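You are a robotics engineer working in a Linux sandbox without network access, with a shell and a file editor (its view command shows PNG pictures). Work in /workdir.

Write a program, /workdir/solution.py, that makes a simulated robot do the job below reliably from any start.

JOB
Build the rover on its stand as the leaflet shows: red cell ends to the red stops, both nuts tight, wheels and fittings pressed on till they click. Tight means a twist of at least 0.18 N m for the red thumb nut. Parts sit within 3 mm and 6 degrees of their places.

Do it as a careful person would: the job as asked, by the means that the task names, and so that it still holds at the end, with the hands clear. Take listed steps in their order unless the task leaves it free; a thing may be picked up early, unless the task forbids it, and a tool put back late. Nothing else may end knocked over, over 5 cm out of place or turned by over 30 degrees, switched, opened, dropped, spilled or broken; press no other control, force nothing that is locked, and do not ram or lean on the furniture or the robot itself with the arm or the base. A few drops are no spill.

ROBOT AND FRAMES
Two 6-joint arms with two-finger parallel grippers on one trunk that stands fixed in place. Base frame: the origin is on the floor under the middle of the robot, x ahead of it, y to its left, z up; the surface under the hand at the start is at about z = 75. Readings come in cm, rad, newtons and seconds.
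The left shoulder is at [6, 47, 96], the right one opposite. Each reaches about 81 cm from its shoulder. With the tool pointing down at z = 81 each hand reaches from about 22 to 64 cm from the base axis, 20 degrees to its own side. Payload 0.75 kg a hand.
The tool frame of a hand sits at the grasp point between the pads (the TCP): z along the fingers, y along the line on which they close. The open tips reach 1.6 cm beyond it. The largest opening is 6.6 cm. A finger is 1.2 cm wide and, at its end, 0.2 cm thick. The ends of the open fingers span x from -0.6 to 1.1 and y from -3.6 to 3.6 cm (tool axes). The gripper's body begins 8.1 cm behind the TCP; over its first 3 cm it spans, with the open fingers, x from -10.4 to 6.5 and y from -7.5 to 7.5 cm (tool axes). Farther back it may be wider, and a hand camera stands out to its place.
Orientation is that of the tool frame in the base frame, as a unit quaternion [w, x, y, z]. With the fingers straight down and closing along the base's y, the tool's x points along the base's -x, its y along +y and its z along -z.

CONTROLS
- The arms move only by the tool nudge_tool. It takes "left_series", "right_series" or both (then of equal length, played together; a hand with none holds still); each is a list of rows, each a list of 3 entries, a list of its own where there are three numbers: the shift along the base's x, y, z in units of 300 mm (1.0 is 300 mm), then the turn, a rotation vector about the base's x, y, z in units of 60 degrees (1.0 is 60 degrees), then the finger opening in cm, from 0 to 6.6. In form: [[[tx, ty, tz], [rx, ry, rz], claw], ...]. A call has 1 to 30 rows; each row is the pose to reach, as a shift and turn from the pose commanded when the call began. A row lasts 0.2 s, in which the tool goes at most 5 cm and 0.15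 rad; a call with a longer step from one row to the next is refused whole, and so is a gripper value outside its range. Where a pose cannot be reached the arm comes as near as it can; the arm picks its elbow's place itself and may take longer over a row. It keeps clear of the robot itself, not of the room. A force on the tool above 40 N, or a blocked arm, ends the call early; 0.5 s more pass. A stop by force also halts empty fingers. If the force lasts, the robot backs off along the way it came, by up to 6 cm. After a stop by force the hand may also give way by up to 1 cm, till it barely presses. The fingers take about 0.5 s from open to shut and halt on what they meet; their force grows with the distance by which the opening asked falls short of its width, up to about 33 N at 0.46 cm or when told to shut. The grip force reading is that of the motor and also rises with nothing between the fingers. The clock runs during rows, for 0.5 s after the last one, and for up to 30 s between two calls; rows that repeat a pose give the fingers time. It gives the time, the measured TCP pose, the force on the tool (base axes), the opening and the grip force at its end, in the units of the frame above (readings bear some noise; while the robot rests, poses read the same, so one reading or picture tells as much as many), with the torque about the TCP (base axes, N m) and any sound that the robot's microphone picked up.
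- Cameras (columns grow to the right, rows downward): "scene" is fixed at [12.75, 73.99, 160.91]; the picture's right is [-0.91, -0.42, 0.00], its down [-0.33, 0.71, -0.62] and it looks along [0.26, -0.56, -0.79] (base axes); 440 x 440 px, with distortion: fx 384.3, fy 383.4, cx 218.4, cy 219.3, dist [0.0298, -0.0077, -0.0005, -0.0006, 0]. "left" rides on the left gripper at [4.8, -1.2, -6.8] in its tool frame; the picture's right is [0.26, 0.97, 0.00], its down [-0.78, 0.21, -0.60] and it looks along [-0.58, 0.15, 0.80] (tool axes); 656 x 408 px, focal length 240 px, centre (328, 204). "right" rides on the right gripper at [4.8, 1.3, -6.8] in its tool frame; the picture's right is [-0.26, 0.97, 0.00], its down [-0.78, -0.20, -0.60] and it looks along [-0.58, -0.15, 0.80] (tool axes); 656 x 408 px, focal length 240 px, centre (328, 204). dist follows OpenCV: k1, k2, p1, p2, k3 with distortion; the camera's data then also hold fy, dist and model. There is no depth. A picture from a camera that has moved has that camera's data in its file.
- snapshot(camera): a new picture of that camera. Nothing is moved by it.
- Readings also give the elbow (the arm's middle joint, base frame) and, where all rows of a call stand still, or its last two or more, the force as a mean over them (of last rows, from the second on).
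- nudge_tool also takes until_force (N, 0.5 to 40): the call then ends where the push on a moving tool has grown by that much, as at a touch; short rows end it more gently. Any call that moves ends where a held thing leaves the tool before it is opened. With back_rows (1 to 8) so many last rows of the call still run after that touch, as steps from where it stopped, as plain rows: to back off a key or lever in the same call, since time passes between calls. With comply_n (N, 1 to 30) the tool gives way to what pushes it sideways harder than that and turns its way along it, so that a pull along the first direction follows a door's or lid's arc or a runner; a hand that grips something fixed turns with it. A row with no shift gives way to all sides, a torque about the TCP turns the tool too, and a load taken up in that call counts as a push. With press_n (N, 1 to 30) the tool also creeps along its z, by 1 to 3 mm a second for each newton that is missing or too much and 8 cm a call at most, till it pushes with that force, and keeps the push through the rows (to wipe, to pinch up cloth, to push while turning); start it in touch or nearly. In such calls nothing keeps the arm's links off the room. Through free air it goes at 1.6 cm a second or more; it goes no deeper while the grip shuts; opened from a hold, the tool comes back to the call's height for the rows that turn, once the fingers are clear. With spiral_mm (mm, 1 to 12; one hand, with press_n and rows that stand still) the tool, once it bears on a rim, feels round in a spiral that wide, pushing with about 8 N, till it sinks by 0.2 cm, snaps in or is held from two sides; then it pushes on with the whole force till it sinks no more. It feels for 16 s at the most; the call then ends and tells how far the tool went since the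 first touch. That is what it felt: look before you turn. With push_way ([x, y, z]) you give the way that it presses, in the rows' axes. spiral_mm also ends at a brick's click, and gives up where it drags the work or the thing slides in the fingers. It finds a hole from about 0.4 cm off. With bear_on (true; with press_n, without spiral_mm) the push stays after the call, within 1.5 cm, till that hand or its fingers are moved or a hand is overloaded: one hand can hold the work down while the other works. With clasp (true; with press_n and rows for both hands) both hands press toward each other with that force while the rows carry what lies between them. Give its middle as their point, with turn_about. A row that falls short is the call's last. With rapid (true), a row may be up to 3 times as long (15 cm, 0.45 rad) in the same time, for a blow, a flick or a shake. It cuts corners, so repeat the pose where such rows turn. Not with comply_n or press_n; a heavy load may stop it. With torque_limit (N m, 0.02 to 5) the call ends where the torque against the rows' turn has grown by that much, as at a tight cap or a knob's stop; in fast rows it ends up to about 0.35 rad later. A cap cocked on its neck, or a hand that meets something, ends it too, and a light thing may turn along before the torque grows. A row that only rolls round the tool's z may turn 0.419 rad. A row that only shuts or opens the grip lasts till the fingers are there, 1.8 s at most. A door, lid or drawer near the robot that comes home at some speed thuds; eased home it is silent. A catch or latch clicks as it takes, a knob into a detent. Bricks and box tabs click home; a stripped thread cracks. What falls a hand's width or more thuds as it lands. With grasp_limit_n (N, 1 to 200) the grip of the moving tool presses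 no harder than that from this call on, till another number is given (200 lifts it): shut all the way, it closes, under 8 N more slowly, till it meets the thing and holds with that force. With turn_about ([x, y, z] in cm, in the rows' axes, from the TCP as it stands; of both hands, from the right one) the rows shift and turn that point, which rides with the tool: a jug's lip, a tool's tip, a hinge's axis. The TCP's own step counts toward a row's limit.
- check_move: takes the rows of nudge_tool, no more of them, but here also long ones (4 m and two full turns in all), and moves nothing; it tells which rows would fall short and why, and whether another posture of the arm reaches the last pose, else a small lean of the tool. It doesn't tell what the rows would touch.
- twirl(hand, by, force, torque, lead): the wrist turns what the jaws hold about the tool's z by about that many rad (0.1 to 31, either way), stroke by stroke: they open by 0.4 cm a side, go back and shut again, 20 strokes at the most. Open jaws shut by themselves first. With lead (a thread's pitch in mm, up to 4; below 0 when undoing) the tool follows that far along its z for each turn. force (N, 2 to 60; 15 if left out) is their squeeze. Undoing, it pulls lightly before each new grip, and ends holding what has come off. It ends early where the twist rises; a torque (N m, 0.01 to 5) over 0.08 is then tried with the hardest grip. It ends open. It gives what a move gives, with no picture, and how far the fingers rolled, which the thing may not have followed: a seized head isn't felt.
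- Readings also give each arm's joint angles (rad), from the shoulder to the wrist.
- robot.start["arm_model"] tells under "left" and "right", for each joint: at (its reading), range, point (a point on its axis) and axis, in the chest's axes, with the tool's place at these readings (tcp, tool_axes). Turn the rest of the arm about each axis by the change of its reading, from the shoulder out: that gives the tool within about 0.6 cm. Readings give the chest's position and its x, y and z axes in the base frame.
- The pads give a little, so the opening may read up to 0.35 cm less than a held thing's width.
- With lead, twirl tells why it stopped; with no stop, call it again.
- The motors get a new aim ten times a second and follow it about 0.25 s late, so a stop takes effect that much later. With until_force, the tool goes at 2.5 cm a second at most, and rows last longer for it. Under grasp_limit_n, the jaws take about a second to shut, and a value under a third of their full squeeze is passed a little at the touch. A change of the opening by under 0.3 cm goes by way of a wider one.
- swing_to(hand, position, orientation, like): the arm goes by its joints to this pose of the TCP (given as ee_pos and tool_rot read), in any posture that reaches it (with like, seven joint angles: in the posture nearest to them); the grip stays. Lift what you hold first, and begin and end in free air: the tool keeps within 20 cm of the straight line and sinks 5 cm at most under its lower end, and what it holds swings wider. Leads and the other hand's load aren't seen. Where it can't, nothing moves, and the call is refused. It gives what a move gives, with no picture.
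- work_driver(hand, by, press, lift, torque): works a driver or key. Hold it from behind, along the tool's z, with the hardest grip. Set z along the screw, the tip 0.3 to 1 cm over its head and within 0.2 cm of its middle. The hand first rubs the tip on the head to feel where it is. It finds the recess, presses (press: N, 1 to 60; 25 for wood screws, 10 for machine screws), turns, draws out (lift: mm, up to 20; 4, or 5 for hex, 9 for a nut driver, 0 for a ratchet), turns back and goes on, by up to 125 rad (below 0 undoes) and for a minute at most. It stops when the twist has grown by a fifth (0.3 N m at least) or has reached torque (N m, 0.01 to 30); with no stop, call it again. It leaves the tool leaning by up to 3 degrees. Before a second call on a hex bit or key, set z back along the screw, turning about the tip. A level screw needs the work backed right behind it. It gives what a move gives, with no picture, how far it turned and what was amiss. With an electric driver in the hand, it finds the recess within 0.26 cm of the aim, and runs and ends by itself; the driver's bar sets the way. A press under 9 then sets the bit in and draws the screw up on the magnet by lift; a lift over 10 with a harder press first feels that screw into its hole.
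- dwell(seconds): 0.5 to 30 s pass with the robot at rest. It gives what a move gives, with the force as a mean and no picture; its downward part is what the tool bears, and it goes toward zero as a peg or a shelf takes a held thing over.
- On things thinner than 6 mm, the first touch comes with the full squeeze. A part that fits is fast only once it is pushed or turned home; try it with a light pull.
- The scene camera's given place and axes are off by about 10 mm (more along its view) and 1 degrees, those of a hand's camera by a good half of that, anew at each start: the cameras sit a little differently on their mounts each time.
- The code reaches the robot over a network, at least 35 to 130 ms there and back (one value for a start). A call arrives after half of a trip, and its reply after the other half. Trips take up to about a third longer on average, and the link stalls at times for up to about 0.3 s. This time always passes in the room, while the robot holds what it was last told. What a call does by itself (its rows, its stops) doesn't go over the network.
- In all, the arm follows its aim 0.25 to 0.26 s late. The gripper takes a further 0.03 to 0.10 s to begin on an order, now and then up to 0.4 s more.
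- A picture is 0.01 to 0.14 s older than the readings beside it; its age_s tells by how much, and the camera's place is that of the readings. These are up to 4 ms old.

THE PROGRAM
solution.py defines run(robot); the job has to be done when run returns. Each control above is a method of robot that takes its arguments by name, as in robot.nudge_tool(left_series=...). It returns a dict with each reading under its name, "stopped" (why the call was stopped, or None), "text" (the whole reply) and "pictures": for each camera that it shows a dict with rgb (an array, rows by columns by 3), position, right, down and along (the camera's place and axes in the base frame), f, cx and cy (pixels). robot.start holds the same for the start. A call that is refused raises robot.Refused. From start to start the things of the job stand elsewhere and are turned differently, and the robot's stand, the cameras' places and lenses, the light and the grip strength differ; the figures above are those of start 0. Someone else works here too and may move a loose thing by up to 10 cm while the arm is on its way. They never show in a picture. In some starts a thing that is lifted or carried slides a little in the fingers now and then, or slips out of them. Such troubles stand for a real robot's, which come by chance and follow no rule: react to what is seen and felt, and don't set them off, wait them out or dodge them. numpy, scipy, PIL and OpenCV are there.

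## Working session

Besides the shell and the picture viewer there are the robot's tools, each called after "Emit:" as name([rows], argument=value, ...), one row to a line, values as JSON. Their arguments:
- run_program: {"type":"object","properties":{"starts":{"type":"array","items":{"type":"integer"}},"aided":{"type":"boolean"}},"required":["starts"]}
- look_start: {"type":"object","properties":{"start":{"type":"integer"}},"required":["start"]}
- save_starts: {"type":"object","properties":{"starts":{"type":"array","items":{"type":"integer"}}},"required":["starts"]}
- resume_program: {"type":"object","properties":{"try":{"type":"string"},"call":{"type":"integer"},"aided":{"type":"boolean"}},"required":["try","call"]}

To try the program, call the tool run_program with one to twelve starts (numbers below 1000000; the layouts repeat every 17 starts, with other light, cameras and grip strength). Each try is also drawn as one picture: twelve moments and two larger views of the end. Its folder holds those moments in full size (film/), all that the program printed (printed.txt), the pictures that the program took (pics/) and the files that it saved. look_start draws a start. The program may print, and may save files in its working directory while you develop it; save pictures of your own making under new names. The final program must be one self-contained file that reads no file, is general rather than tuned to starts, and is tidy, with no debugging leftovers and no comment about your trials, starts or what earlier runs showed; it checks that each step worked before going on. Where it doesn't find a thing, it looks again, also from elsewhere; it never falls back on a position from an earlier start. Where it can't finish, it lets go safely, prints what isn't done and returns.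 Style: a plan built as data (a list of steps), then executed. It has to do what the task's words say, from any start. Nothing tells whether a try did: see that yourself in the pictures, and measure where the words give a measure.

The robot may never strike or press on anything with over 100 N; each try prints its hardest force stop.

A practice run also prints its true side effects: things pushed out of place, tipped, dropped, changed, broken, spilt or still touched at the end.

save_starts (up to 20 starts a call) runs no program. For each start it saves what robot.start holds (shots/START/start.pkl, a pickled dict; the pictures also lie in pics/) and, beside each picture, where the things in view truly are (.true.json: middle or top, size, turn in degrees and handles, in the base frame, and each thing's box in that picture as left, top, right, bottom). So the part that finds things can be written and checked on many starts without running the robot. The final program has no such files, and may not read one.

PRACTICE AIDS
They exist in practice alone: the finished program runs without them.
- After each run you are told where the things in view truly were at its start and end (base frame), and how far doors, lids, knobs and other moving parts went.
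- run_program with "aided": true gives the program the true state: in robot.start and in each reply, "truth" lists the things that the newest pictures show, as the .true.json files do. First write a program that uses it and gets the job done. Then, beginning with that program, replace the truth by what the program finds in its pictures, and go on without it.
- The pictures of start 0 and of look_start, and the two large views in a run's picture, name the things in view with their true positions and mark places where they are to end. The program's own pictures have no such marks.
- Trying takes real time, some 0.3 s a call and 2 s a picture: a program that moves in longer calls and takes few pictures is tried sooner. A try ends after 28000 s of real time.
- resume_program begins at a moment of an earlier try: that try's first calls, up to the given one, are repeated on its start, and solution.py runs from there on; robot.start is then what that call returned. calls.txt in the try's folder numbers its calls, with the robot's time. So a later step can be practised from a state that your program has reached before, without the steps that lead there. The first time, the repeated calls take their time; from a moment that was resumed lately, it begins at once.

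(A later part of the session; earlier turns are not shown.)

```bash
cd /workdir; cat src/a_geometry.py src/b_parts.py
```

```text
"""Builds the toy rover on its stand with two arms and their hand cameras.

Lengths are in cm and angles in rad; poses are 4 x 4 matrices.
"""
import functools
import itertools

import cv2
import numpy as np
from scipy.spatial import ConvexHull, cKDTree
from scipy.spatial.transform import Rotation

cv2.setNumThreads(1)
PI = np.pi
DEG = PI / 180
TABLE = 75.0
UP = np.array([0, 0, 1.0])
AREA = (20, 80), (-50, 92)


# ---------------------------------------------------------------- poses

def turn(vector):
    return cv2.Rodrigues(np.array(vector, float))[0]


def turn_vector(matrix):
    return Rotation.from_matrix(matrix).as_rotvec()


def pose(place=(0, 0, 0), axes=None):
    out = np.eye(4)
    out[:3, 3] = place
    if axes is not None:
        out[:3, :3] = axes
    return out


def shift(x=0.0, y=0.0, z=0.0):
    return pose((x, y, z))


def rot_x(angle):
    c, s = np.cos(angle), np.sin(angle)
    return np.array([[1, 0, 0, 0], [0, c, -s, 0], [0, s, c, 0], [0, 0, 0, 1.0]])


def rot_y(angle):
    c, s = np.cos(angle), np.sin(angle)
    return np.array([[c, 0, s, 0], [0, 1, 0, 0], [-s, 0, c, 0], [0, 0, 0, 1.0]])


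def rot_z(angle):
    c, s = np.cos(angle), np.sin(angle)
    return np.array([[c, -s, 0, 0], [s, c, 0, 0], [0, 0, 1, 0], [0, 0, 0, 1.0]])


def inv(a):
    return pose(-a[:3, :3].T @ a[:3, 3], a[:3, :3].T)


def carry(a, points):
    return np.asarray(points, float) @ a[:3, :3].T + a[:3, 3]


def unit(v):
    v = np.asarray(v, float)
    return v / (np.linalg.norm(v, axis=-1, keepdims=True) + 1e-12)


def norm(v):
    return float(np.linalg.norm(v))


def ramp(value, low, high):
    return np.clip((value - low) / (high - low), 0, 1)


def wrap(angle):
    return (angle + PI) % (2 * PI) - PI


def moved(a, step):
    """The pose shifted by step[:3] and turned about its own origin by step[3:], in outer axes."""
    return pose(a[:3, 3] + step[:3], turn(step[3:]) @ a[:3, :3])


def step_between(a, b):
    return np.r_[b[:3, 3] - a[:3, 3], turn_vector(b[:3, :3] @ a[:3, :3].T)]


def between(a, b, stride, twist):
    """Poses on the straight way from a to b, with b but without a."""
    step = step_between(a, b)
    count = int(max(norm(step[:3]) / stride, norm(step[3:]) / twist)) + 1
    return np.array([moved(a, step * (k + 1) / count) for k in range(count)])


def turn_onto(a, b):
    """The smallest rotation that takes direction a to direction b."""
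    cross = np.cross(a, b)
    if norm(cross) < 1e-9 and np.dot(a, b) < 0:
        return turn(PI * unit(np.cross(a, np.roll(a, 1) + 0.1)))
    return turn(unit(cross) * np.arctan2(norm(cross), np.dot(a, b)))


def nearest_spin(a, b):
    """Pose a, turned about its own z axis to be as like b as it can."""
    own = a[:3, :3].T @ b[:3, :3]
    return a @ rot_z(np.arctan2(own[1, 0] - own[0, 1], own[0, 0] + own[1, 1]))


def heading(a):
    return float(np.arctan2(a[1, 0], a[0, 0]))


# ---------------------------------------------------------------- solids

# Hue in degrees, its tolerance, and the least saturation of the coloured materials.
HUES = {"orange": (18, 11, 0.5), "red": (1, 11, 0.35), "blue": (214, 18, 0.35), "teal": (172, 14, 0.35),
        "green": (138, 25, 0.25), "yellow": (44, 11, 0.4), "wood": (33, 10, 0.3)}
GREY = np.array([139.0, 138.0, 130.0])
MATERIALS = list(HUES) + ["black", "slate", "white", "metal", "steel", "faint", "open"]
CODE = {name: i for i, name in enumerate(MATERIALS)}
OPEN = CODE["open"]
# How surely a material differs from whatever lies behind it.
DISTINCT = np.array([0.8] * len(HUES) + [0.7, 0.3] + [0.0] * 5)


class Solid:
    """A convex body of one material; holes are convex bodies cut out of it."""

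    def __init__(self, corners, material, holes=()):
        self.corners = np.array(corners, float)
        self.material = material
        self.holes = list(holes)
        hull = ConvexHull(self.corners)
        same = np.abs(hull.equations[:, None] - hull.equations[None]).max(2) < 1e-6
        first, face = np.unique(same.argmax(1), return_inverse=True)
        self.planes = hull.equations[first]
        edges = [(*np.delete(hull.simplices[i], k), face[i], face[j])
                 for i, row in enumerate(hull.neighbors) for k, j in enumerate(row)
                 if j > i and face[i] != face[j]]
        self.edges = np.array(edges)
        self.sharp = (self.planes[self.edges[:, 2], :3] * self.planes[self.edges[:, 3], :3]).sum(1) < 0.8
        self.centre = (self.corners.min(0) + self.corners.max(0)) / 2
        self.radius = np.linalg.norm(self.corners - self.centre, axis=1).max()

    def at(self, where):
        out = object.__new__(Solid)
        out.__dict__.update(self.__dict__)
        out.corners, out.centre = carry(where, self.corners), carry(where, self.centre)
        normals = self.planes[:, :3] @ where[:3, :3].T
        out.planes = np.c_[normals, self.planes[:, 3] - normals @ where[:3, 3]]
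        out.holes = [hole.at(where) for hole in self.holes]
        return out

    def span(self, eye, rays):
        """Where rays enter and leave, and through which planes."""
        slope = rays @ self.planes[:, :3].T
        reach = -(self.planes[:, :3] @ eye + self.planes[:, 3]) / np.where(slope == 0, 1e-12, slope)
        enter, leave = np.where(slope < 0, reach, -np.inf), np.where(slope >= 0, reach, np.inf)
        return enter.max(1), leave.min(1), enter.argmax(1), leave.argmin(1)

    def distance(self, points):
        """A lower bound of the distance to points; negative inside."""
        return (points @ self.planes[:, :3].T + self.planes[:, 3]).max(-1)

    def outlines(self, eye, cut=False):
        """End points of the sharp edges and of the contours seen from the eye."""
        facing = self.planes[:, :3] @ eye + self.planes[:, 3] > 0
        a, b = facing[self.edges[:, 2]], facing[self.edges[:, 3]]
        keep = self.sharp if cut else (self.sharp & (a | b)) | (a != b)
        return self.corners[self.edges[keep, :2]]


def box(xs, ys, zs, material, holes=()):
    return Solid(list(itertools.product(xs, ys, zs)), material, holes)


def lathe(profile, material, x=0.0, y=0.0, holes=()):
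    """A round body about a line along z, from (height, radius) pairs."""
    count = 24 if max(r for _, r in profile) > 0.58 else 12
    angles = (np.arange(count) + 0.5) * 2 * PI / count
    grow = 1 + (PI / count) ** 2 / 3
    return Solid([(x + grow * r * np.cos(a), y + grow * r * np.sin(a), z) for z, r in profile for a in angles],
                 material, holes)


def rod(zs, radius, material, x=0.0, y=0.0, holes=()):
    return lathe([(z, radius) for z in zs], material, x, y, holes)


def slab(xs, ys, zs, corner, material, holes=()):
    """A plate with rounded corners."""
    middles = [(xs[1] - corner, ys[1] - corner), (xs[0] + corner, ys[1] - corner),
               (xs[0] + corner, ys[0] + corner), (xs[1] - corner, ys[0] + corner)]
    return Solid([(x + corner * np.cos(a), y + corner * np.sin(a), z)
                  for k, (x, y) in enumerate(middles) for a in (k + np.arange(5) / 4) * PI / 2 for z in zs],
                 material, holes)


def placed(solids, where):
    return [solid.at(where) for solid in solids]


def thinned(points, spacing):
    """Indices of one point in each cube of a grid."""
    return np.sort(np.unique(np.floor(points / spacing + 0.37), axis=0, return_index=True)[1])


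def skin(solids, spacing):
    """Points all over the outside of some solids, edges first, with their normals and materials."""
    random, found = np.random.default_rng(0), []
    for i, solid in enumerate(solids):
        hull = ConvexHull(solid.corners)
        faces = solid.corners[hull.simplices]
        areas = np.linalg.norm(np.cross(faces[:, 1] - faces[:, 0], faces[:, 2] - faces[:, 0]), axis=1) / 2
        face = random.choice(len(faces), int(5 * areas.sum() / spacing ** 2) + 20, p=areas / areas.sum())
        shares = random.dirichlet(np.ones(3), len(face))
        on_edge = np.arange(len(face)) % 3 == 0
        shares[on_edge] = random.dirichlet(np.full(3, 0.08), on_edge.sum())
        points = np.einsum("nk,nkj->nj", shares, faces[face])
        keep = np.ones(len(points), bool)
        for other in solid.holes + solids[:i] + solids[i + 1:]:
            keep &= other.distance(points) > 0.005
        found.append(np.c_[points, hull.equations[face, :3], np.full(len(face), CODE[solid.material]), on_edge][keep])
    found = np.concatenate(found)
    found = found[np.argsort(-found[:, 7], kind="stable")]
    return found[:, :3], found[:, 3:6], found[:, 6].astype(int)


def cast(solids, eye, rays):
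    """For each unit ray the distance to the first solid, that solid's index (or -1) and its normal."""
    depth, index, normal = np.full(len(rays), np.inf), np.full(len(rays), -1), np.zeros((len(rays), 3))
    if not solids:
        return depth, index, normal
    offsets = np.array([s.centre for s in solids]) - eye
    clear = (offsets ** 2).sum(1) - np.array([s.radius for s in solids]) ** 2
    near = (offsets @ rays.T > np.sqrt(np.maximum(clear, 0))[:, None]) | (clear < 0)[:, None]
    for i, solid in enumerate(solids):
        which = np.flatnonzero(near[i])
        if not len(which):
            continue
        enter, leave, plane, _ = solid.span(eye, rays[which])
        facing = solid.planes[plane, :3]
        for hole in solid.holes:
            start, end, _, wall = hole.span(eye, rays[which])
            through = (start <= enter + 1e-6) & (enter < end)
            enter = np.where(through, end, enter)
            facing = np.where(through[:, None], -hole.planes[wall, :3], facing)
        hit = (enter < leave - 1e-5) & (enter > 0) & (enter < depth[which])
        which = which[hit]
        depth[which], index[which], normal[which] = enter[hit], i, facing[hit]
    return depth, index, normal


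# ---------------------------------------------------------------- the things on the table

SIGNS = (1, -1)
LYING = rot_y(PI / 2)


def guide(xs, ys, zs, material, lead_x=0.0, lead_y=0.0):
    """A wall whose first x and y faces are bevelled at the top."""
    top = (xs[0] + np.sign(xs[1] - xs[0]) * lead_x, xs[1]), (ys[0] + np.sign(ys[1] - ys[0]) * lead_y, ys[1])
    return Solid([*itertools.product(xs, ys, (zs[0], zs[1] - 0.18)), *itertools.product(*top, zs[1:])], material)


def stand_shape():
    pins = [lathe([(0, 0.375), (0.6, 0.375), (0.9, 0.22)], "metal", 0, 2.2 * s) for s in SIGNS]
    return [slab((-7.5, 7.5), (-5, 5), (-2.7, -1.76), 0.15, "slate"),
            slab((-5.53, 5.53), (-4.21, 4.21), (-1.76, 0), 0.1, "wood"), *pins]


def chassis_shape():
    holes = [rod((0, 0.4), 0.43, "open", 0, 2.2 * s) for s in SIGNS]
    solids = [slab((-9.49, 11.4), (-5.8, 5.8), (0, 0.4), 1.0, "orange", holes)]
    for a in SIGNS:
        solids += [box((9.23 * a, 9.5 * a), (-4, 4), (0.4, 2.89), "orange"), rod((0.4, 2.95), 0.7, "orange", 0, 4.7 * a),
                   lathe([(2.95, 0.29), (3.81, 0.29), (4.0, 0.2)], "metal", 0, 4.7 * a),
                   lathe([(0.4, 0.3), (1.38, 0.3), (1.5, 0.21)], "orange", 10.5, 2.8 * a),
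                   box((6.2 * a - 1.35, 6.2 * a + 1.35), (-0.2, 0.2), (0.4, 1.59), "orange")]
        for b in SIGNS:
            solids.append(guide((2 * a - 1.23, 2 * a + 1.23), (3.35 * b, 3.69 * b), (0.4, 2.1),
                                "red" if a == b else "black", lead_y=0.12))
            for c in SIGNS:
                xs = (6.2 * a + 1.35 * c, 6.2 * a + 1.65 * c)
                solids += [guide(xs, (0.2 * b, b), (0.4, 2.1), "orange", 0.12),
                           guide(xs, (4.6 * b, 5.55 * b), (0.4, 2.1), "orange", 0.12),
                           guide((6.2 * a + 0.41 * c, xs[1]), (5.55 * b, 5.8 * b), (0.4, 2.11), "orange", 0.12, 0.12),
                           guide((2 * a + 0.98 * c, 2 * a + 1.23 * c), (2.41 * b, 3.35 * b), (0.4, 1.46), "black", 0.1)]
    return solids


def motor_shape():
    return [rod((0, 0.44), 1.2, "black"), rod((0.44, 3.04), 1.21, "metal"), rod((3.04, 5.13), 1.245, "steel"),
            rod((5.13, 5.39), 0.355, "steel"), rod((5.39, 6.72), 0.28, "metal")]


def cell_shape():
    return [rod((0, 5.45), 0.9, "teal"), rod((5.45, 6.39), 0.9, "red"), rod((6.39, 6.5), 0.42, "metal")]


def bumper_shape():
    holes = [rod((0, 1.37), 0.31, "open", 0, 2.8 * s) for s in SIGNS]
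    lamps = [rod((0.79, 1.0), 0.42, "yellow").at(shift(0, 0.8 * s, 2.19) @ LYING) for s in SIGNS]
    strip = lathe([(-4.88, 0.2), (-4.52, 0.45), (4.52, 0.45), (4.88, 0.2)], "black").at(shift(1, 0, 0.69) @ rot_x(PI / 2))
    return [slab((-0.78, 0.9), (-4.79, 4.79), (0, 1.37), 0.4, "white", holes),
            slab((-0.72, 0.79), (-1.59, 1.59), (1.37, 2.64), 0.15, "white"), strip, *lamps]


def deck_shape():
    holes = [rod((0, 0.3), 0.35, "open", 0, 4.7 * s) for s in SIGNS]
    headers = [box((-7.6, -3.22), (1.75 * s, 2.28 * s), (0.3, 1.14), "black") for s in SIGNS]
    return [slab((-9.5, 9.5), (-5.6, 5.6), (0.05, 0.3), 1.0, "blue", holes), *headers,
            rod((0.3, 2.81), 1.29, "blue", 2.4, 0, [rod((1.75, 2.81), 0.83, "blue", 2.4, 0)]),
            box((7.65, 8.8), (-1.08, 1.08), (0.3, 1.19), "slate"),
            rod((0.3, 1.5), 0.66, "yellow", -8.22, 4.5, [rod((0.3, 1.5), 0.4, "open", -8.22, 4.5)])]


def nut_shape():
    knob = [(0.6, 1.2), (0.7, 1.28), (1.5, 1.28), (1.6, 1.19)]
    return [lathe(knob, "red", holes=[rod((0.6, 1.6), 0.32, "red")]), rod((0, 0.6), 0.8, "red")]


def sensor_shape():
    eyes = [rod((-0.46, 0.74), 0.8, "metal").at(shift(0, 1.32 * s, 2.15) @ LYING) for s in SIGNS]
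    return [box((-0.62, -0.46), (-2.25, 2.25), (1.1, 3.2), "blue"), box((-0.6, 0.55), (-0.9, 0.9), (0.72, 1.1), "black"),
            box((-0.03, 0.03), (-0.71, 0.71), (0, 0.72), "yellow"), *eyes]


def board_shape():
    solids = [box((-3, 3), (-2.4, 2.4), (1.11, 1.27), "green"), box((-3, -1.6), (-0.62, 0.62), (1.27, 2.2), "metal"),
              box((-0.1, 1.28), (-0.69, 0.69), (1.27, 1.38), "black"), rod((1.27, 1.89), 0.3, "slate", 2.19, 0.82),
              box((2.03, 2.28), (-1.13, -0.43), (1.27, 1.56), "metal")]
    for s in SIGNS:
        solids += [box((-2.03, 2.03), (1.76 * s, 2.22 * s), (1.27, 1.84), "black"),
                   box((-2.03, 2.03), (1.87 * s, 2.13 * s), (0.7, 1.11), "black"),
                   box((-1.95, 1.95), (1.97 * s, 2.03 * s), (0, 0.7), "faint")]
    return solids


def antenna_shape():
    return [rod((0, 1.0), 0.38, "faint"), rod((1.0, 3.6), 0.58, "black"),
            lathe([(3.6, 0.41), (8.7, 0.31), (8.9, 0.17)], "black")]


def lidar_shape():
    return [rod((0, 0.95), 0.8, "white"), rod((0.95, 2.23), 2.38, "white"), rod((2.23, 3.0), 2.2, "slate"),
            lathe([(3.0, 2.38), (3.48, 2.38), (3.8, 2.14)], "white")]


def wheel_shape():
    return [rod((0, 1.2), 0.77, "yellow"), rod((1.2, 3.41), 2.22, "yellow"),
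            lathe([(1.22, 2.65), (1.48, 2.94), (3.1, 2.94), (3.39, 2.65)], "black")]


class Kind:
    """A sort of thing. Its key material draws the eye; downs are the sides it can lie on, the usual one first."""

    def __init__(self, name, count, solids, key, clarity, downs, is_round=False, raised=0.2, flatness=(0.5, 5)):
        self.name, self.count, self.solids, self.key, self.round = name, count, solids, CODE[key], is_round
        self.raised, self.flatness, self.clarity = raised, flatness, clarity
        corners = np.concatenate([solid.corners for solid in solids])
        self.low, self.high = corners.min(0), corners.max(0)
        self.middle, self.size = (self.low + self.high) / 2, norm(self.high - self.low) / 2
        self.hull = Solid(corners[ConvexHull(corners).vertices], "open")
        self.points, self.normals, self.materials = skin(solids, max(0.3, self.size / 28))
        self.sample = thinned(self.points + 50 * self.materials[:, None], self.size / 14)
        self.fine, self.coarse = (self.points[thinned(self.points, spacing)] for spacing in (0.4, 1.3))
        biggest = max(solids, key=lambda solid: solid.radius)
        self.pivot = {"chassis": np.zeros(3), "motor": np.array([0, 0, 2.6]), "cell": self.middle}.get(name, biggest.centre)
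        self.rests = []
        for down in downs:
            lying = pose(axes=turn_onto(unit(down), [0, 0, -1]))
            self.rests.append(shift(z=-carry(lying, corners)[:, 2].min()) @ lying)

    def twins(self, where):
        """The pose turned end for end, if that looks much the same."""
        if self.round and abs(where[2, 2]) > 0.9 or self.name == "stand":
            return []
        pivot = carry(where, self.pivot)
        return [pose(pivot) @ rot_z(PI) @ pose(-pivot) @ where]


UNDER, OVER, FRONT, BACK, FLANK = (0, 0, -1), (0, 0, 1), (1, 0, 0), (-1, 0, 0), (0, 1, 0)
STAND = Kind("stand", 1, stand_shape(), "wood", 0.69, [UNDER], raised=0, flatness=(0.05, 0.2))
CHASSIS = Kind("chassis", 1, chassis_shape(), "orange", 0.54, [UNDER, OVER], raised=0.4, flatness=(0.3, 1))
DECK = Kind("deck", 1, deck_shape(), "blue", 0.54, [UNDER, OVER], raised=0.9)
WHEEL = Kind("wheel", 4, wheel_shape(), "black", 0.67, [FRONT, OVER, (0.5, 0, -1)], True, 0.4, (0.3, 3))
CELL = Kind("cell", 2, cell_shape(), "teal", 0.5, [FRONT, UNDER], True, 0.4, (0.3, 3))
MOTOR = Kind("motor", 4, motor_shape(), "metal", 0.66, [FRONT, UNDER], True, 0.4, (0.3, 3))
BOARD = Kind("board", 1, board_shape(), "green", 0.54, [UNDER, OVER])
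NUT = Kind("nut", 2, nut_shape(), "red", 0.77, [UNDER, OVER, FRONT], True)
BUMPER = Kind("bumper", 1, bumper_shape(), "black", 0.52, [UNDER, BACK, FRONT, OVER], raised=0.4)
LIDAR = Kind("lidar", 1, lidar_shape(), "white", 0.64, [UNDER, OVER, FRONT], True)
SENSOR = Kind("sensor", 1, sensor_shape(), "blue", 0.46, [FRONT, BACK, UNDER, OVER, FLANK])
ANTENNA = Kind("antenna", 1, antenna_shape(), "black", 0.76, [UNDER, FRONT], True, 0.4)
KIT = STAND, CHASSIS, DECK, WHEEL, CELL, MOTOR, BOARD, NUT, BUMPER, LIDAR, SENSOR, ANTENNA
```

Emit:
resume_program(try="025_start2", call=589)

```text
start 2: the program ran to its end; ended at 1289 s after 238 calls; force stops 0; side effects: rover wheel0 is still touched; picture: runs/026_start2/film.png
truly, at the start (base frame, cm): build stand middle [47.5, 20.0, 76.8], turned -90.0 degrees; orange chassis middle [47.4, 56.3, 77.4], turned -90.0 degrees; blue deck middle [50.6, 37.6, 77.7], turned -158.0 degrees; gear motor middle [48.1, -0.7, 76.6], turned -172.0 degrees; gear motor middle [48.1, -9.9, 76.6], turned -172.0 degrees; gear motor middle [42.7, -0.7, 76.6], turned -172.0 degrees; gear motor middle [42.7, -9.9, 76.6], turned -172.0 degrees; teal cell middle [48.1, -18.9, 76.3], turned -160.0 degrees; teal cell middle [42.7, -18.9, 76.3], turned -160.0 degrees; rover wheel middle [55.1, 0.8, 78.4], turned -103.0 degrees; rover wheel middle [55.1, -5.9, 78.4], turned -103.0 degrees; rover wheel middle [55.1, -12.6, 78.4], turned -103.0 degrees; rover wheel middle [55.1, -19.3, 78.4], turned -103.0 degrees; red thumb nut middle [28.1, 31.3, 75.8], turned -119.0 degrees; red thumb nut middle [34.9, 13.8, 75.8], turned 72.0 degrees; white bumper middle [32.1, 53.9, 76.7], turned -105.0 degrees
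truly, at the end (base frame, cm): orange chassis middle [46.6, 20.0, 79.8], turned -90.0 degrees; blue deck middle [47.5, 20.0, 82.2], turned -91.0 degrees; gear motor middle [41.3, 16.4, 79.5], turned 179.0 degrees; gear motor middle [53.7, 16.2, 79.5], turned 179.0 degrees; rover wheel middle [41.9, 9.9, 82.1], turned -176.0 degrees; rover wheel middle [55.9, -6.4, 78.4], turned 1.0 degrees; rover wheel middle [56.0, -13.1, 78.4], turned 1.0 degrees; rover wheel middle [56.1, -19.8, 78.4], turned 179.0 degrees; red thumb nut middle [47.5, 15.3, 81.9], turned 60.0 degrees; red thumb nut middle [47.5, 24.7, 81.9], turned -36.0 degrees; white bumper middle [36.7, 20.1, 79.6], turned -90.0 degrees; green rover board middle [52.9, 20.0, 82.5], turned -90.0 degrees; round laser scanner middle [45.1, 20.0, 84.7], turned -78.0 degrees; blue sonar sensor middle [43.1, 9.7, 75.7], turned 47.0 degrees; black aerial middle [55.7, 15.4, 85.8], turned -161.0 degrees; rover parts tray middle [45.3, -10.1, 77.0], turned -90.0 degrees
```

```bash
cd /workdir; cat src/c_vision.py src/d_robot.py
```

```text
# ---------------------------------------------------------------- seeing

class Lens:
    """A pinhole camera at some pose."""

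    def __init__(self, camera, f=240.0, middle=(328, 328), shape=(656, 656)):
        self.camera, self.f, self.middle = camera, f, np.array(middle) - 0.5
        self.height, self.width = shape
        self.blockers = []

    def project(self, points):
        camera = self.camera.astype(points.dtype)
        local = (points - camera[:3, 3]) @ camera[:3, :3]
        return local[..., :2] * (self.f / np.maximum(local[..., 2:], 0.3)) + self.middle.astype(points.dtype)

    def rays(self, pixels):
        flat = (np.asarray(pixels, float) - self.middle) / self.f
        return unit(np.concatenate([flat, np.ones_like(flat[..., :1])], -1)) @ self.camera[:3, :3].T

    def inside(self, pixels, margin=2):
        u, v = pixels[..., 0], pixels[..., 1]
        return (u >= margin) & (v >= margin) & (u < self.width - margin) & (v < self.height - margin)


class View(Lens):
    """One picture of a hand camera, with how well each pixel suits each material."""

    def __init__(self, picture, camera, gain=(1, 1, 1)):
        super().__init__(camera, float(picture["f"]), (picture["cx"], picture["cy"]), picture["rgb"].shape[:2])
        self.rgb = picture["rgb"] * np.float32(gain)
        self.soft = cv2.GaussianBlur(self.rgb, (0, 0), 0.7)
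        hue, saturation, value = cv2.split(cv2.cvtColor(self.soft, cv2.COLOR_RGB2HSV))
        saturation = saturation * value / (value + 12)
        suits = [ramp(saturation, 0.6 * least, 1.1 * least)
                 * ramp(np.abs((hue - middle + 180) % 360 - 180), 1.5 * spread, 0.7 * spread)
                 for middle, spread, least in HUES.values()]
        grey = ramp(saturation, 0.45, 0.25)
        suits += [ramp(value, 105, 50), ramp(value, 150, 100), grey * ramp(value, 45, 95),
                  *[(0.3 + 0.7 * ramp(saturation, 0.65, 0.45)) * (0.3 + 0.7 * ramp(value, 25, 55))] * 2, np.ones_like(value), np.ones_like(value)]
        self.suits, self.mask = np.array(suits, np.float32), np.zeros(value.shape, bool)

    def spot(self, pixels):
        at = (pixels + 0.5).astype(np.int32)
        return at[..., 1].clip(0, self.height - 1), at[..., 0].clip(0, self.width - 1)

    def suit(self, materials, pixels):
        return self.suits[(materials, *self.spot(pixels))]

    def block(self, solids):
        """Notes the hand's own parts, which hide some of the picture."""
        self.blockers = solids
        coarse = np.stack(np.meshgrid(np.arange(2, self.width, 4), np.arange(2, self.height, 4)), -1)
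        mask = cast(solids, self.camera[:3, 3], self.rays(coarse.reshape(-1, 2)))[1] >= 0
        mask = cv2.dilate(mask.reshape(coarse.shape[:2]).astype(np.uint8), np.ones((3, 3), np.uint8))
        self.mask = cv2.resize(mask, (self.width, self.height), interpolation=cv2.INTER_NEAREST) > 0

    def cover(self, solids):
        """A mask of the pixels that some solids take up."""
        mask = np.zeros(self.mask.shape, np.uint8)
        for solid in solids:
            if ((solid.corners - self.camera[:3, 3]) @ self.camera[:3, 2]).min() > 1:
                cv2.fillConvexPoly(mask, cv2.convexHull(np.int32(self.project(solid.corners).round())), 1)
        return mask > 0

    def open(self, pixels):
        return self.inside(pixels) & ~self.mask[self.spot(pixels)]

    def colours(self, pixels):
        pixels = pixels.astype(np.float32)
        return cv2.remap(self.rgb, pixels[..., 0], pixels[..., 1], cv2.INTER_LINEAR, borderMode=cv2.BORDER_REPLICATE)

    def edges(self):
        """For a narrow and a wide tolerance and eight directions, how clear an edge runs near each pixel."""
        dx, dy = (cv2.Sobel(self.soft, -1, *order) / 8 for order in ((1, 0), (0, 1)))
        xx, yy, xy = (dx * dx).sum(2), (dy * dy).sum(2), (dx * dy).sum(2)
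        along = np.arctan2(2 * xy, xx - yy) / 2 + PI / 2
        contrast = (xx + yy) / (3.5 + 0.05 * cv2.erode(self.soft.max(2), np.ones((3, 3)))) ** 2
        strength = contrast / (1 + contrast) * ramp((xx + yy) / cv2.dilate(xx + yy + 1, np.ones((3, 3))), 0.4, 0.8)
        narrow, wide, disc = [], [], cv2.getStructuringElement(cv2.MORPH_ELLIPSE, (5, 5))
        for k in range(8):
            fitting = (strength * ramp(np.abs(wrap(2 * along - k * PI / 4)), 1.15, 0.55)).astype(np.float32)
            narrow.append(cv2.blur(cv2.dilate(fitting, disc), (3, 3)))
            wide.append(cv2.blur(cv2.dilate(narrow[-1], disc), (5, 5)))
        maps = np.array([narrow, wide])
        return maps - 0.6 * maps.min(1, keepdims=True)


class Outline:
    """Points on those edges of some solids that a view should show, and what lies on their two sides."""

    def __init__(self, view, solids, others=(), spacing=4.0, most=500):
        eye = view.camera[:3, 3]
        lines = [s.outlines(eye) for s in solids] + [h.outlines(eye, True) for s in solids for h in s.holes]
        owners = list(range(len(solids))) + [i for i, s in enumerate(solids) for _ in s.holes]
        owner = np.repeat(owners, [len(a) for a in lines])
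        lines = np.concatenate(lines)
        ends = view.project(lines)
        lengths = np.minimum(np.linalg.norm(ends[:, 1] - ends[:, 0], axis=1), 500)
        total = np.cumsum(lengths)
        marks = np.arange(1, total[-1], max(np.clip(total[-1] / 120, 1.5, spacing), total[-1] / (3 * most)))
        line = np.searchsorted(total, marks)
        share = ((total[line] - marks) / lengths[line])[:, None]
        points = lines[line, 0] * share + lines[line, 1] * (1 - share)
        pixels = view.project(points)
        keep = view.inside(pixels, 3) & ((points - eye) @ view.camera[:3, 2] > 1)
        points, pixels, line = points[keep], pixels[keep], line[keep]
        tangent = unit(lines[line, 1] - lines[line, 0])
        along = unit(view.project(points + 0.01 * tangent) - pixels)
        normal = along[:, ::-1] * [1, -1]
        scene = list(solids) + list(others) + view.blockers
        rays = view.rays(np.concatenate([pixels - 1.2 * normal, pixels + 1.2 * normal, pixels]))
        depth, index, facing = (a.reshape(3, len(points), *a.shape[1:]) for a in cast(scene, eye, rays))
        distance = np.linalg.norm(points - eye, axis=1)
        slack = 0.1 + 0.025 * distance
        material = np.array([CODE[s.material] for s in scene] + [OPEN])[index[:2]]
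        for hole in (hole for solid in solids for hole in solid.holes):
            material[hole.distance(eye + rays[:2 * len(points)] * np.minimum(depth[:2], 999).reshape(-1, 1)).reshape(2, -1) < 0.001] = CODE[hole.material]
        front = depth[:2] < distance + slack
        shown = (depth[2] > distance - 0.05) & (depth[:2] > distance - slack).all(0)
        shown &= (front & (index[:2] >= 0) & (index[:2] < len(solids))).any(0)
        unlike = material[0] != material[1]
        crease = ((facing[0] * facing[1]).sum(1) < 0.8) | (front[0] != front[1])
        dark = np.isin(material, (CODE["black"], CODE["slate"])).all(0)
        keep = shown & (unlike | crease) & ~dark & (material != CODE["faint"]).all(0)
        if len(scene) > len(solids):
            fringe = view.rays(np.concatenate([pixels - 3.5 * normal, pixels + 3.5 * normal]))
            keep &= (cast(scene[len(solids):], eye, fringe)[0].reshape(2, -1) > distance - 2 * slack).all(0)
        self.view, self.count = view, int(keep.sum())
        self.points, self.pixels, self.normal = points[keep], pixels[keep], normal[keep]
        self.tangent, self.share, self.line, self.owner = tangent[keep], share, line[keep], owner[line[keep]]
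        self.material = material[:, keep]
        self.weight = np.where(unlike[keep], 1.0, 0.4)
        self.blur = np.hypot(1, 0.04 * view.f / distance[keep, None])

    def slopes(self, origin):
        """How many pixels each point moves across its edge for a small step of the body about origin."""
        axes, eye = self.view.camera[:3, :3], self.view.camera[:3, 3]
        local = (self.points - eye) @ axes
        across = (self.normal * local[:, :2]).sum(1) / local[:, 2]
        gradient = (np.c_[self.normal, -across] * (self.view.f / local[:, 2:])) @ axes.T
        return np.c_[gradient, np.cross(self.points - origin, gradient)]

    def evidence(self, reach):
        """Strength (0 to 1) and exact offset of the picture's edges at each whole pixel across the outline."""
        offsets = np.arange(-reach - 2, reach + 3)
        spots = self.pixels[:, None] + offsets[:, None] * self.normal[:, None]
        along = (self.normal[:, ::-1] * [1, -1])[:, None]
        rows = [self.view.colours(spots + k * along) for k in (-1.2, 0, 1.2)]
        colours = sum(rows) / 3
        change = np.linalg.norm(colours[:, 2:] - colours[:, :-2], axis=2) / 2
        sideways = np.linalg.norm(rows[2] - rows[0], axis=2)[:, 2:-2] / 2.4
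        before, here, after = change[:, :-2], change[:, 1:-1], change[:, 2:]
        peak = (here >= before) & (here > after)
        exact = offsets[2:-2] + peak * 0.5 * (before - after) / np.minimum(before - 2 * here + after, -1e-3)
        light = np.minimum(colours[:, :-4].max(2), colours[:, 4:].max(2))
        contrast = (here / (3.5 + 0.05 * light)) ** 2
        strength = peak * contrast / (1 + contrast) * ramp(sideways / (here + 1e-3), 0.9, 0.4)
        first, second = (self.view.suit(material[:, None], spots) for material in self.material)
        polarity = first[:, :-4] - first[:, 4:] + second[:, 4:] - second[:, :-4]
        needed = (DISTINCT[self.material].max(0) * (self.material[0] != self.material[1]))[:, None]
        strength *= (0.2 + 0.8 * first[:, :-4]) * (0.2 + 0.8 * second[:, 4:]) * (1 - needed * ramp(polarity, 0.35, 0))
        return strength * self.view.inside(spots[:, 2:-2], 1), exact


class Fit:
    """A pose found in pictures: score is the share of the outline that was seen where it should be."""

    def __init__(self, where, score=0.0, count=0, information=None):
        self.pose, self.score, self.count = where, score, count
        self.information = np.zeros((6, 6)) if information is None else information


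def spread(place, angle):
    """A covariance of a step from its standard deviations in cm and degrees."""
    return np.diag(np.r_[np.ones(3) * place, np.ones(3) * angle * DEG] ** 2)


def match(strength, exact, predicted, width):
    """Soft choice of an edge for each outline point: its weight and its offset."""
    chance = strength * np.exp(-0.5 * ((exact - predicted[:, None]) / width) ** 2)
    total = chance.sum(1)
    return total / (total + 0.12), (chance * exact).sum(1) / (total + 1e-9), chance.max(1)


def agreement(matched, weight, normal):
    """The share of an outline that is matched, with extra weight on the direction in which it is least so."""
    angles = np.arange(6) * PI / 6
    facing = weight[:, None] * (normal @ np.array([np.cos(angles), np.sin(angles)])) ** 6
    mean = matched @ weight / weight.sum()
    return 0.65 * mean + 0.35 * ((matched @ facing + mean) / (facing.sum(0) + 2)).min()


def fit(views, solids, guess, covariance, others=(), rounds=3, tries=1500, riders=()):
    """Fits a body's edges to the pictures, from a guess of known covariance; others and riders may hide them."""
    random = np.random.default_rng(0)
    prior, where, result = np.linalg.inv(covariance), guess, Fit(guess)
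    root = np.linalg.cholesky(covariance)
    for number in range(rounds):
        body = placed(solids, where)
        outlines = [o for o in (Outline(view, body, [*others, *placed(riders, where)]) for view in views) if o.count > 3]
        if sum(o.count for o in outlines) < 12:
            return Fit(guess)
        slopes = np.concatenate([o.slopes(where[:3, 3]) for o in outlines])
        weight, normal, blur = (np.concatenate(a) for a in zip(*((o.weight, o.normal, o.blur) for o in outlines)))
        doubt = np.sqrt(((slopes @ root) ** 2).sum(1).mean())
        reach = int(np.clip(2.5 * doubt * 0.45 ** number, 4, 26))
        strength, exact = (np.concatenate(a) for a in zip(*(o.evidence(reach) for o in outlines)))
        so_far = step_between(guess, where)
        trust = min(1.0, 60 / weight.sum())
        starts, widths = [np.zeros(6)], (2.0, 1.4, 1.0, 0.8, 0.7, 0.7)
        if reach > 4 and tries:
            draws = random.normal(size=(tries, 6)) * random.choice([0.5, 1, 1.3], (tries, 1)) @ root.T * 0.45 ** number
            width = max(1.5, reach / 8)
            table = cv2.GaussianBlur(np.pad(strength, ((0, 0), (8, 8))), (17, 1), width) * width * 2.5
            table = np.minimum(table, 1) * weight[:, None]
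            some = random.permutation(len(weight))[:150]
            column = np.rint(draws @ slopes[some].T).astype(int).clip(-reach - 8, reach + 8) + reach + 8
            starts += list(draws[np.argsort(-table[some, column].sum(1))[:6 if number == 0 else 2]])
            widths = (1.5 * width, 1.5 * width, width) + widths
        best = None
        for step in starts:
            for width in widths:
                sure, offset, _ = match(strength, exact, slopes @ step, np.maximum(width, 0.7 * blur))
                weighted = slopes * (sure * weight * trust / (0.5 * width) ** 2)[:, None]
                information = weighted.T @ slopes
                step = np.linalg.solve(information + prior, weighted.T @ offset - prior @ so_far)
            score = agreement(match(strength, exact, slopes @ step, blur)[2], weight, normal)
            merit = score - 0.004 * (step + so_far) @ prior @ (step + so_far)
            if best is None or merit > best[0]:
                best = merit, score, step, information
        where = moved(where, best[2])
        result = Fit(where, best[1], len(weight), best[3])
        if number and np.abs(slopes @ best[2]).max() < 0.7:
            break
    return result


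def exposure(view, kind, where, others=()):
    """Pixels and materials of some points that are in sight on a thing, and what share of it that is."""
    some = kind.sample
    points, materials = carry(where, kind.points[some]), kind.materials[some]
    eye = view.camera[:3, 3]
    facing = ((kind.normals[some] @ where[:3, :3].T) * unit(eye - points)).sum(1) > 0.2
    points, materials = points[facing], materials[facing]
    pixels, rays, distance = view.project(points), unit(points - eye), np.linalg.norm(points - eye, axis=1)
    outer = (cast(placed(kind.solids, where), eye, rays)[0] > distance - 0.05) & (materials != CODE["faint"])
    seen = outer & view.inside(pixels) & (rays @ view.camera[:3, 2] > 0.3)
    seen &= cast(list(others) + view.blockers, eye, rays)[0] > distance - 0.05
    return pixels[seen], materials[seen], seen.sum() / max(outer.sum(), 1)


def filling(view, kind, where, others=()):
    """How well the picture's colours suit a thing at some pose, and what share of it is in sight."""
    pixels, materials, share = exposure(view, kind, where, others)
    suits = view.suit(materials, pixels)
    shares = [(suits[materials == m].mean(), np.sqrt((materials == m).sum())) for m in np.unique(materials)]
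    fill = np.exp(sum(np.log(0.1 + 0.9 * a) * b for a, b in shares) / sum(b for _, b in shares)) if shares else 0.5
    return fill, share


@functools.cache
def template(kind, rest, bearing, slant):
    """Forty edge points, their directions, and forty coloured points of a resting thing seen from some side."""
    body, lying = placed(kind.solids, kind.rests[rest]), kind.rests[rest]
    camera = pose(carry(lying, kind.middle)) @ rot_z(bearing * PI / 12) @ rot_y((slant + 0.5) * PI / 12) @ shift(z=30) @ DOWN
    random, eye = np.random.default_rng(0), camera[:3, 3]
    outline = Outline(Lens(camera), body, spacing=1.5)
    weight = outline.weight * np.where((outline.material == OPEN).any(0), 2, 1)
    edge = random.permutation(np.searchsorted(np.cumsum(weight), (np.arange(40) + 0.5) / 40 * weight.sum()))
    some = random.permutation(len(kind.points))[:900]
    points, materials = carry(lying, kind.points[some]), kind.materials[some]
    facing = -(unit(points - eye) * (kind.normals[some] @ lying[:3, :3].T)).sum(1)
    seen = (cast(body, eye, unit(points - eye))[0] > np.linalg.norm(points - eye, axis=1) - 0.03) & (facing > 0.25)
    weight = seen * facing / np.sqrt(np.bincount(materials, seen)[materials] + 1)
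    spot = random.choice(len(points), 40, p=weight / weight.sum())
    return np.float32([outline.points[edge], outline.tangent[edge], points[spot]]), materials[spot]


def scan(view, kind, rest, wanted, taken, most):
    """Poses at which a picture suggests a thing lying in a given way; wanted places only, and not on taken pixels."""
    lying, eye = kind.rests[rest], view.camera[:3, 3]
    middle, pitch = carry(lying, kind.middle), np.clip(kind.size / 9, 0.35, 0.9)
    cells = np.stack(np.meshgrid(np.arange(*AREA[0], pitch), np.arange(*AREA[1], pitch),
                                 TABLE + kind.raised + middle[2]), -1).reshape(-1, 3)
    cells = cells[view.inside(view.project(cells)) & (np.linalg.norm(cells - eye, axis=1) < 50)
                  & ((cells - eye) @ view.camera[:3, 2] > 3)]
    nearby = cv2.dilate(view.suits[kind.key] * ~view.mask, np.ones((15, 15)))
    busy = cv2.blur(view.edges[0].max(0) * ~view.mask, (41, 41))
    spots = view.spot(view.project(cells))
    cells = cells[(nearby[spots] > 0.5) & (busy[spots] > (0.08 if kind.size < 5 else 0)) & ~taken[spots] & wanted(cells)]
    if not len(cells):
        return []
    yaws = np.zeros(1) if kind.round and abs(lying[2, 2]) > 0.99 else np.arange(0, 2 * PI, PI / (18 if kind.size > 4.5 else 12))
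    cell, yaw = (a.ravel() for a in np.meshgrid(np.arange(len(cells)), yaws))
    back = eye - cells
    slant = np.minimum(np.arccos(unit(back)[:, 2]) // (PI / 12), 5).astype(int)[cell]
    bearing = np.rint((np.arctan2(back[:, 1], back[:, 0])[cell] - yaw) / (PI / 12)).astype(int) % 24
    sides, side = np.unique(slant * 24 + bearing, return_inverse=True)
    shapes, materials = (np.array(a) for a in zip(*(template(kind, rest, k % 24, k // 24) for k in sides.tolist())))
    shapes = shapes - np.float32([middle, 0 * middle, middle])[:, None]
    for count, kept in ((10, 6000), (40, 1500)):
        own = shapes[side, :, :count]
        c, s = np.float32([np.cos(yaw), np.sin(yaw)])[..., None, None]
        own = np.stack([c * own[..., 0] - s * own[..., 1], s * own[..., 0] + c * own[..., 1], own[..., 2]], -1)
        centres = np.float32(cells[cell, None])
        pixels, colour = view.project(centres + own[:, 0]), view.project(centres + own[:, 2])
        run = view.project(centres + own[:, 0] + 0.1 * own[:, 1]) - pixels
        way = np.rint(np.arctan2(run[..., 1], run[..., 0]) / (PI / 8)).astype(int) % 8
        score = np.where(view.open(pixels), view.edges[(int(kind.size > 5), way, *view.spot(pixels))], 0.4).mean(1)
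        suits = np.where(taken[view.spot(colour)], 0.3, view.suit(materials[side, :count], colour))
        score *= np.where(view.open(colour), suits, 0.6).mean(1)
        best = np.argsort(-score)[:kept]
        cell, yaw, side, score = cell[best], yaw[best], side[best], score[best]
    found = []
    while len(found) < most and score.max() > 0.25:
        i = score.argmax()
        found.append(pose(cells[cell[i]]) @ rot_z(yaw[i]) @ pose(-middle) @ lying)
        score[(np.linalg.norm(cells[cell] - cells[cell[i]], axis=1) < 0.5 * kind.size)
              & (np.abs(wrap(2 * (yaw - yaw[i]))) < 1.2)] = 0
    return found


# ---------------------------------------------------------------- the robot's build

LOWEST = np.array([-3.054, -1.815, 0.035, -3.054, -1.833, -3.054])
HIGHEST = np.array([3.054, 1.222, 3.107, 3.054, 2.199, 3.054])
UPPER_ARM, FOREARM, WRIST = np.array([5.955, 0, 30.0]), 30.0, 19.97
CRANK = np.arctan2(UPPER_ARM[0], UPPER_ARM[2])
WIDEST, TIP = 6.6, np.array([0.28, 0, 1.6])
DOWN = np.diag([-1.0, 1, -1, 1])


class Linkage:
    """The joints of one arm."""

    def __init__(self, side):
        self.sign = -1 if side == "left" else 1
        self.shoulder = np.array([6, -47.0 * self.sign, 96])

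    def frames(self, q):
        """The frames of the six joints and of the tool."""
        s = self.sign
        out = [pose(self.shoulder) @ rot_z(s * q[0])]
        for link in (rot_y(q[1]), pose(UPPER_ARM) @ rot_y(q[2]), shift(z=FOREARM) @ rot_z(s * q[3]),
                     rot_y(q[4]), rot_z(s * q[5]), shift(z=WRIST)):
            out.append(out[-1] @ link)
        return np.array(out)

    def tool(self, q):
        return self.frames(q)[6]

    def jacobian(self, q):
        frames = self.frames(q)
        axes = frames[np.arange(6), :3, [2, 1, 1, 2, 1, 2]] * np.array([self.sign, 1, 1, self.sign, 1, self.sign])[:, None]
        return np.r_[np.cross(axes, frames[6, :3, 3] - frames[:6, :3, 3]).T, axes.T]

    def joints(self, tools):
        """Joint angles for one or many tool poses; the elbow is straight for those out of reach."""
        wrist = tools[..., :3, 3] - WRIST * tools[..., :3, 2] - self.shoulder
        swing, out, up = np.arctan2(wrist[..., 1], wrist[..., 0]), np.hypot(wrist[..., 0], wrist[..., 1]), wrist[..., 2]
        upper = norm(UPPER_ARM)
        elbow = np.arccos(np.clip((out ** 2 + up ** 2 - upper ** 2 - FOREARM ** 2) / (2 * upper * FOREARM), -1, 1))
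        lift = np.arctan2(out, up) - np.arctan2(FOREARM * np.sin(elbow), upper + FOREARM * np.cos(elbow))
        c, s, cp, sp = np.cos(swing), np.sin(swing), np.cos(lift + elbow), np.sin(lift + elbow)
        forearm = np.stack([np.stack(row, -1) for row in ((c * cp, s * cp, -sp), (-s, c, 0 * c), (c * sp, s * sp, cp))], -2)
        hand = forearm @ tools[..., :3, :3]
        return np.stack([self.sign * swing, lift - CRANK, elbow + CRANK,
                         self.sign * np.arctan2(hand[..., 1, 2], hand[..., 0, 2]),
                         np.arccos(np.clip(hand[..., 2, 2], -1, 1)),
                         self.sign * np.arctan2(hand[..., 2, 1], -hand[..., 2, 0])], -1)


def strain(q):
    """How awkward postures are; infinite near a joint's stop, a straight elbow or a straight wrist."""
    room = np.minimum(q - LOWEST, HIGHEST - q).min(-1)
    elbow, wrist = q[..., 2] - CRANK, q[..., 4]
    cost = 2 * ramp(elbow, 0.9, 0.3) ** 2 + ramp(wrist, 0.7, 0.2) ** 2 + ramp(room, 0.4, 0.1) ** 2
    return np.where((room > 0.1) & (elbow > 0.3) & (wrist > 0.2), cost, np.inf)


def finger(side, gap, zs):
    """The piece of a finger between two heights along the tool."""
    corners = []
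    for z in zs:
        back = TIP[2] - z
        corners += [(x, side * (gap / 2 + y), z) for x in (-0.22 - 0.359 * back, 0.79 + 0.193 * back)
                    for y in (0.098 * back, 0.1 + 0.456 * back)]
    return Solid(corners, "black")


def fingers(gap, zs=(TIP[2], -4.6)):
    return [finger(s, gap, zs) for s in SIGNS]


def knuckles(gap):
    return [box((-3.2, 2.5), (s * (gap / 2 + 0.4), s * (gap / 2 + 3.1)), (-8.1, -4.4), "black") for s in SIGNS]


# Crossbar, counterpart of the camera, camera and wrist.
HAND_BODY = [box((-3.2, 3.0), (-7.5, 7.5), (-12, -8.1), "black"), box((-10.4, -3), (-2.4, 2.4), (-13.3, -8.1), "black"),
             box((3, 6.5), (-2.7, 2.7), (-10, -5.4), "black"), box((-4, 4), (-4, 4), (-23, -12), "black")]
```

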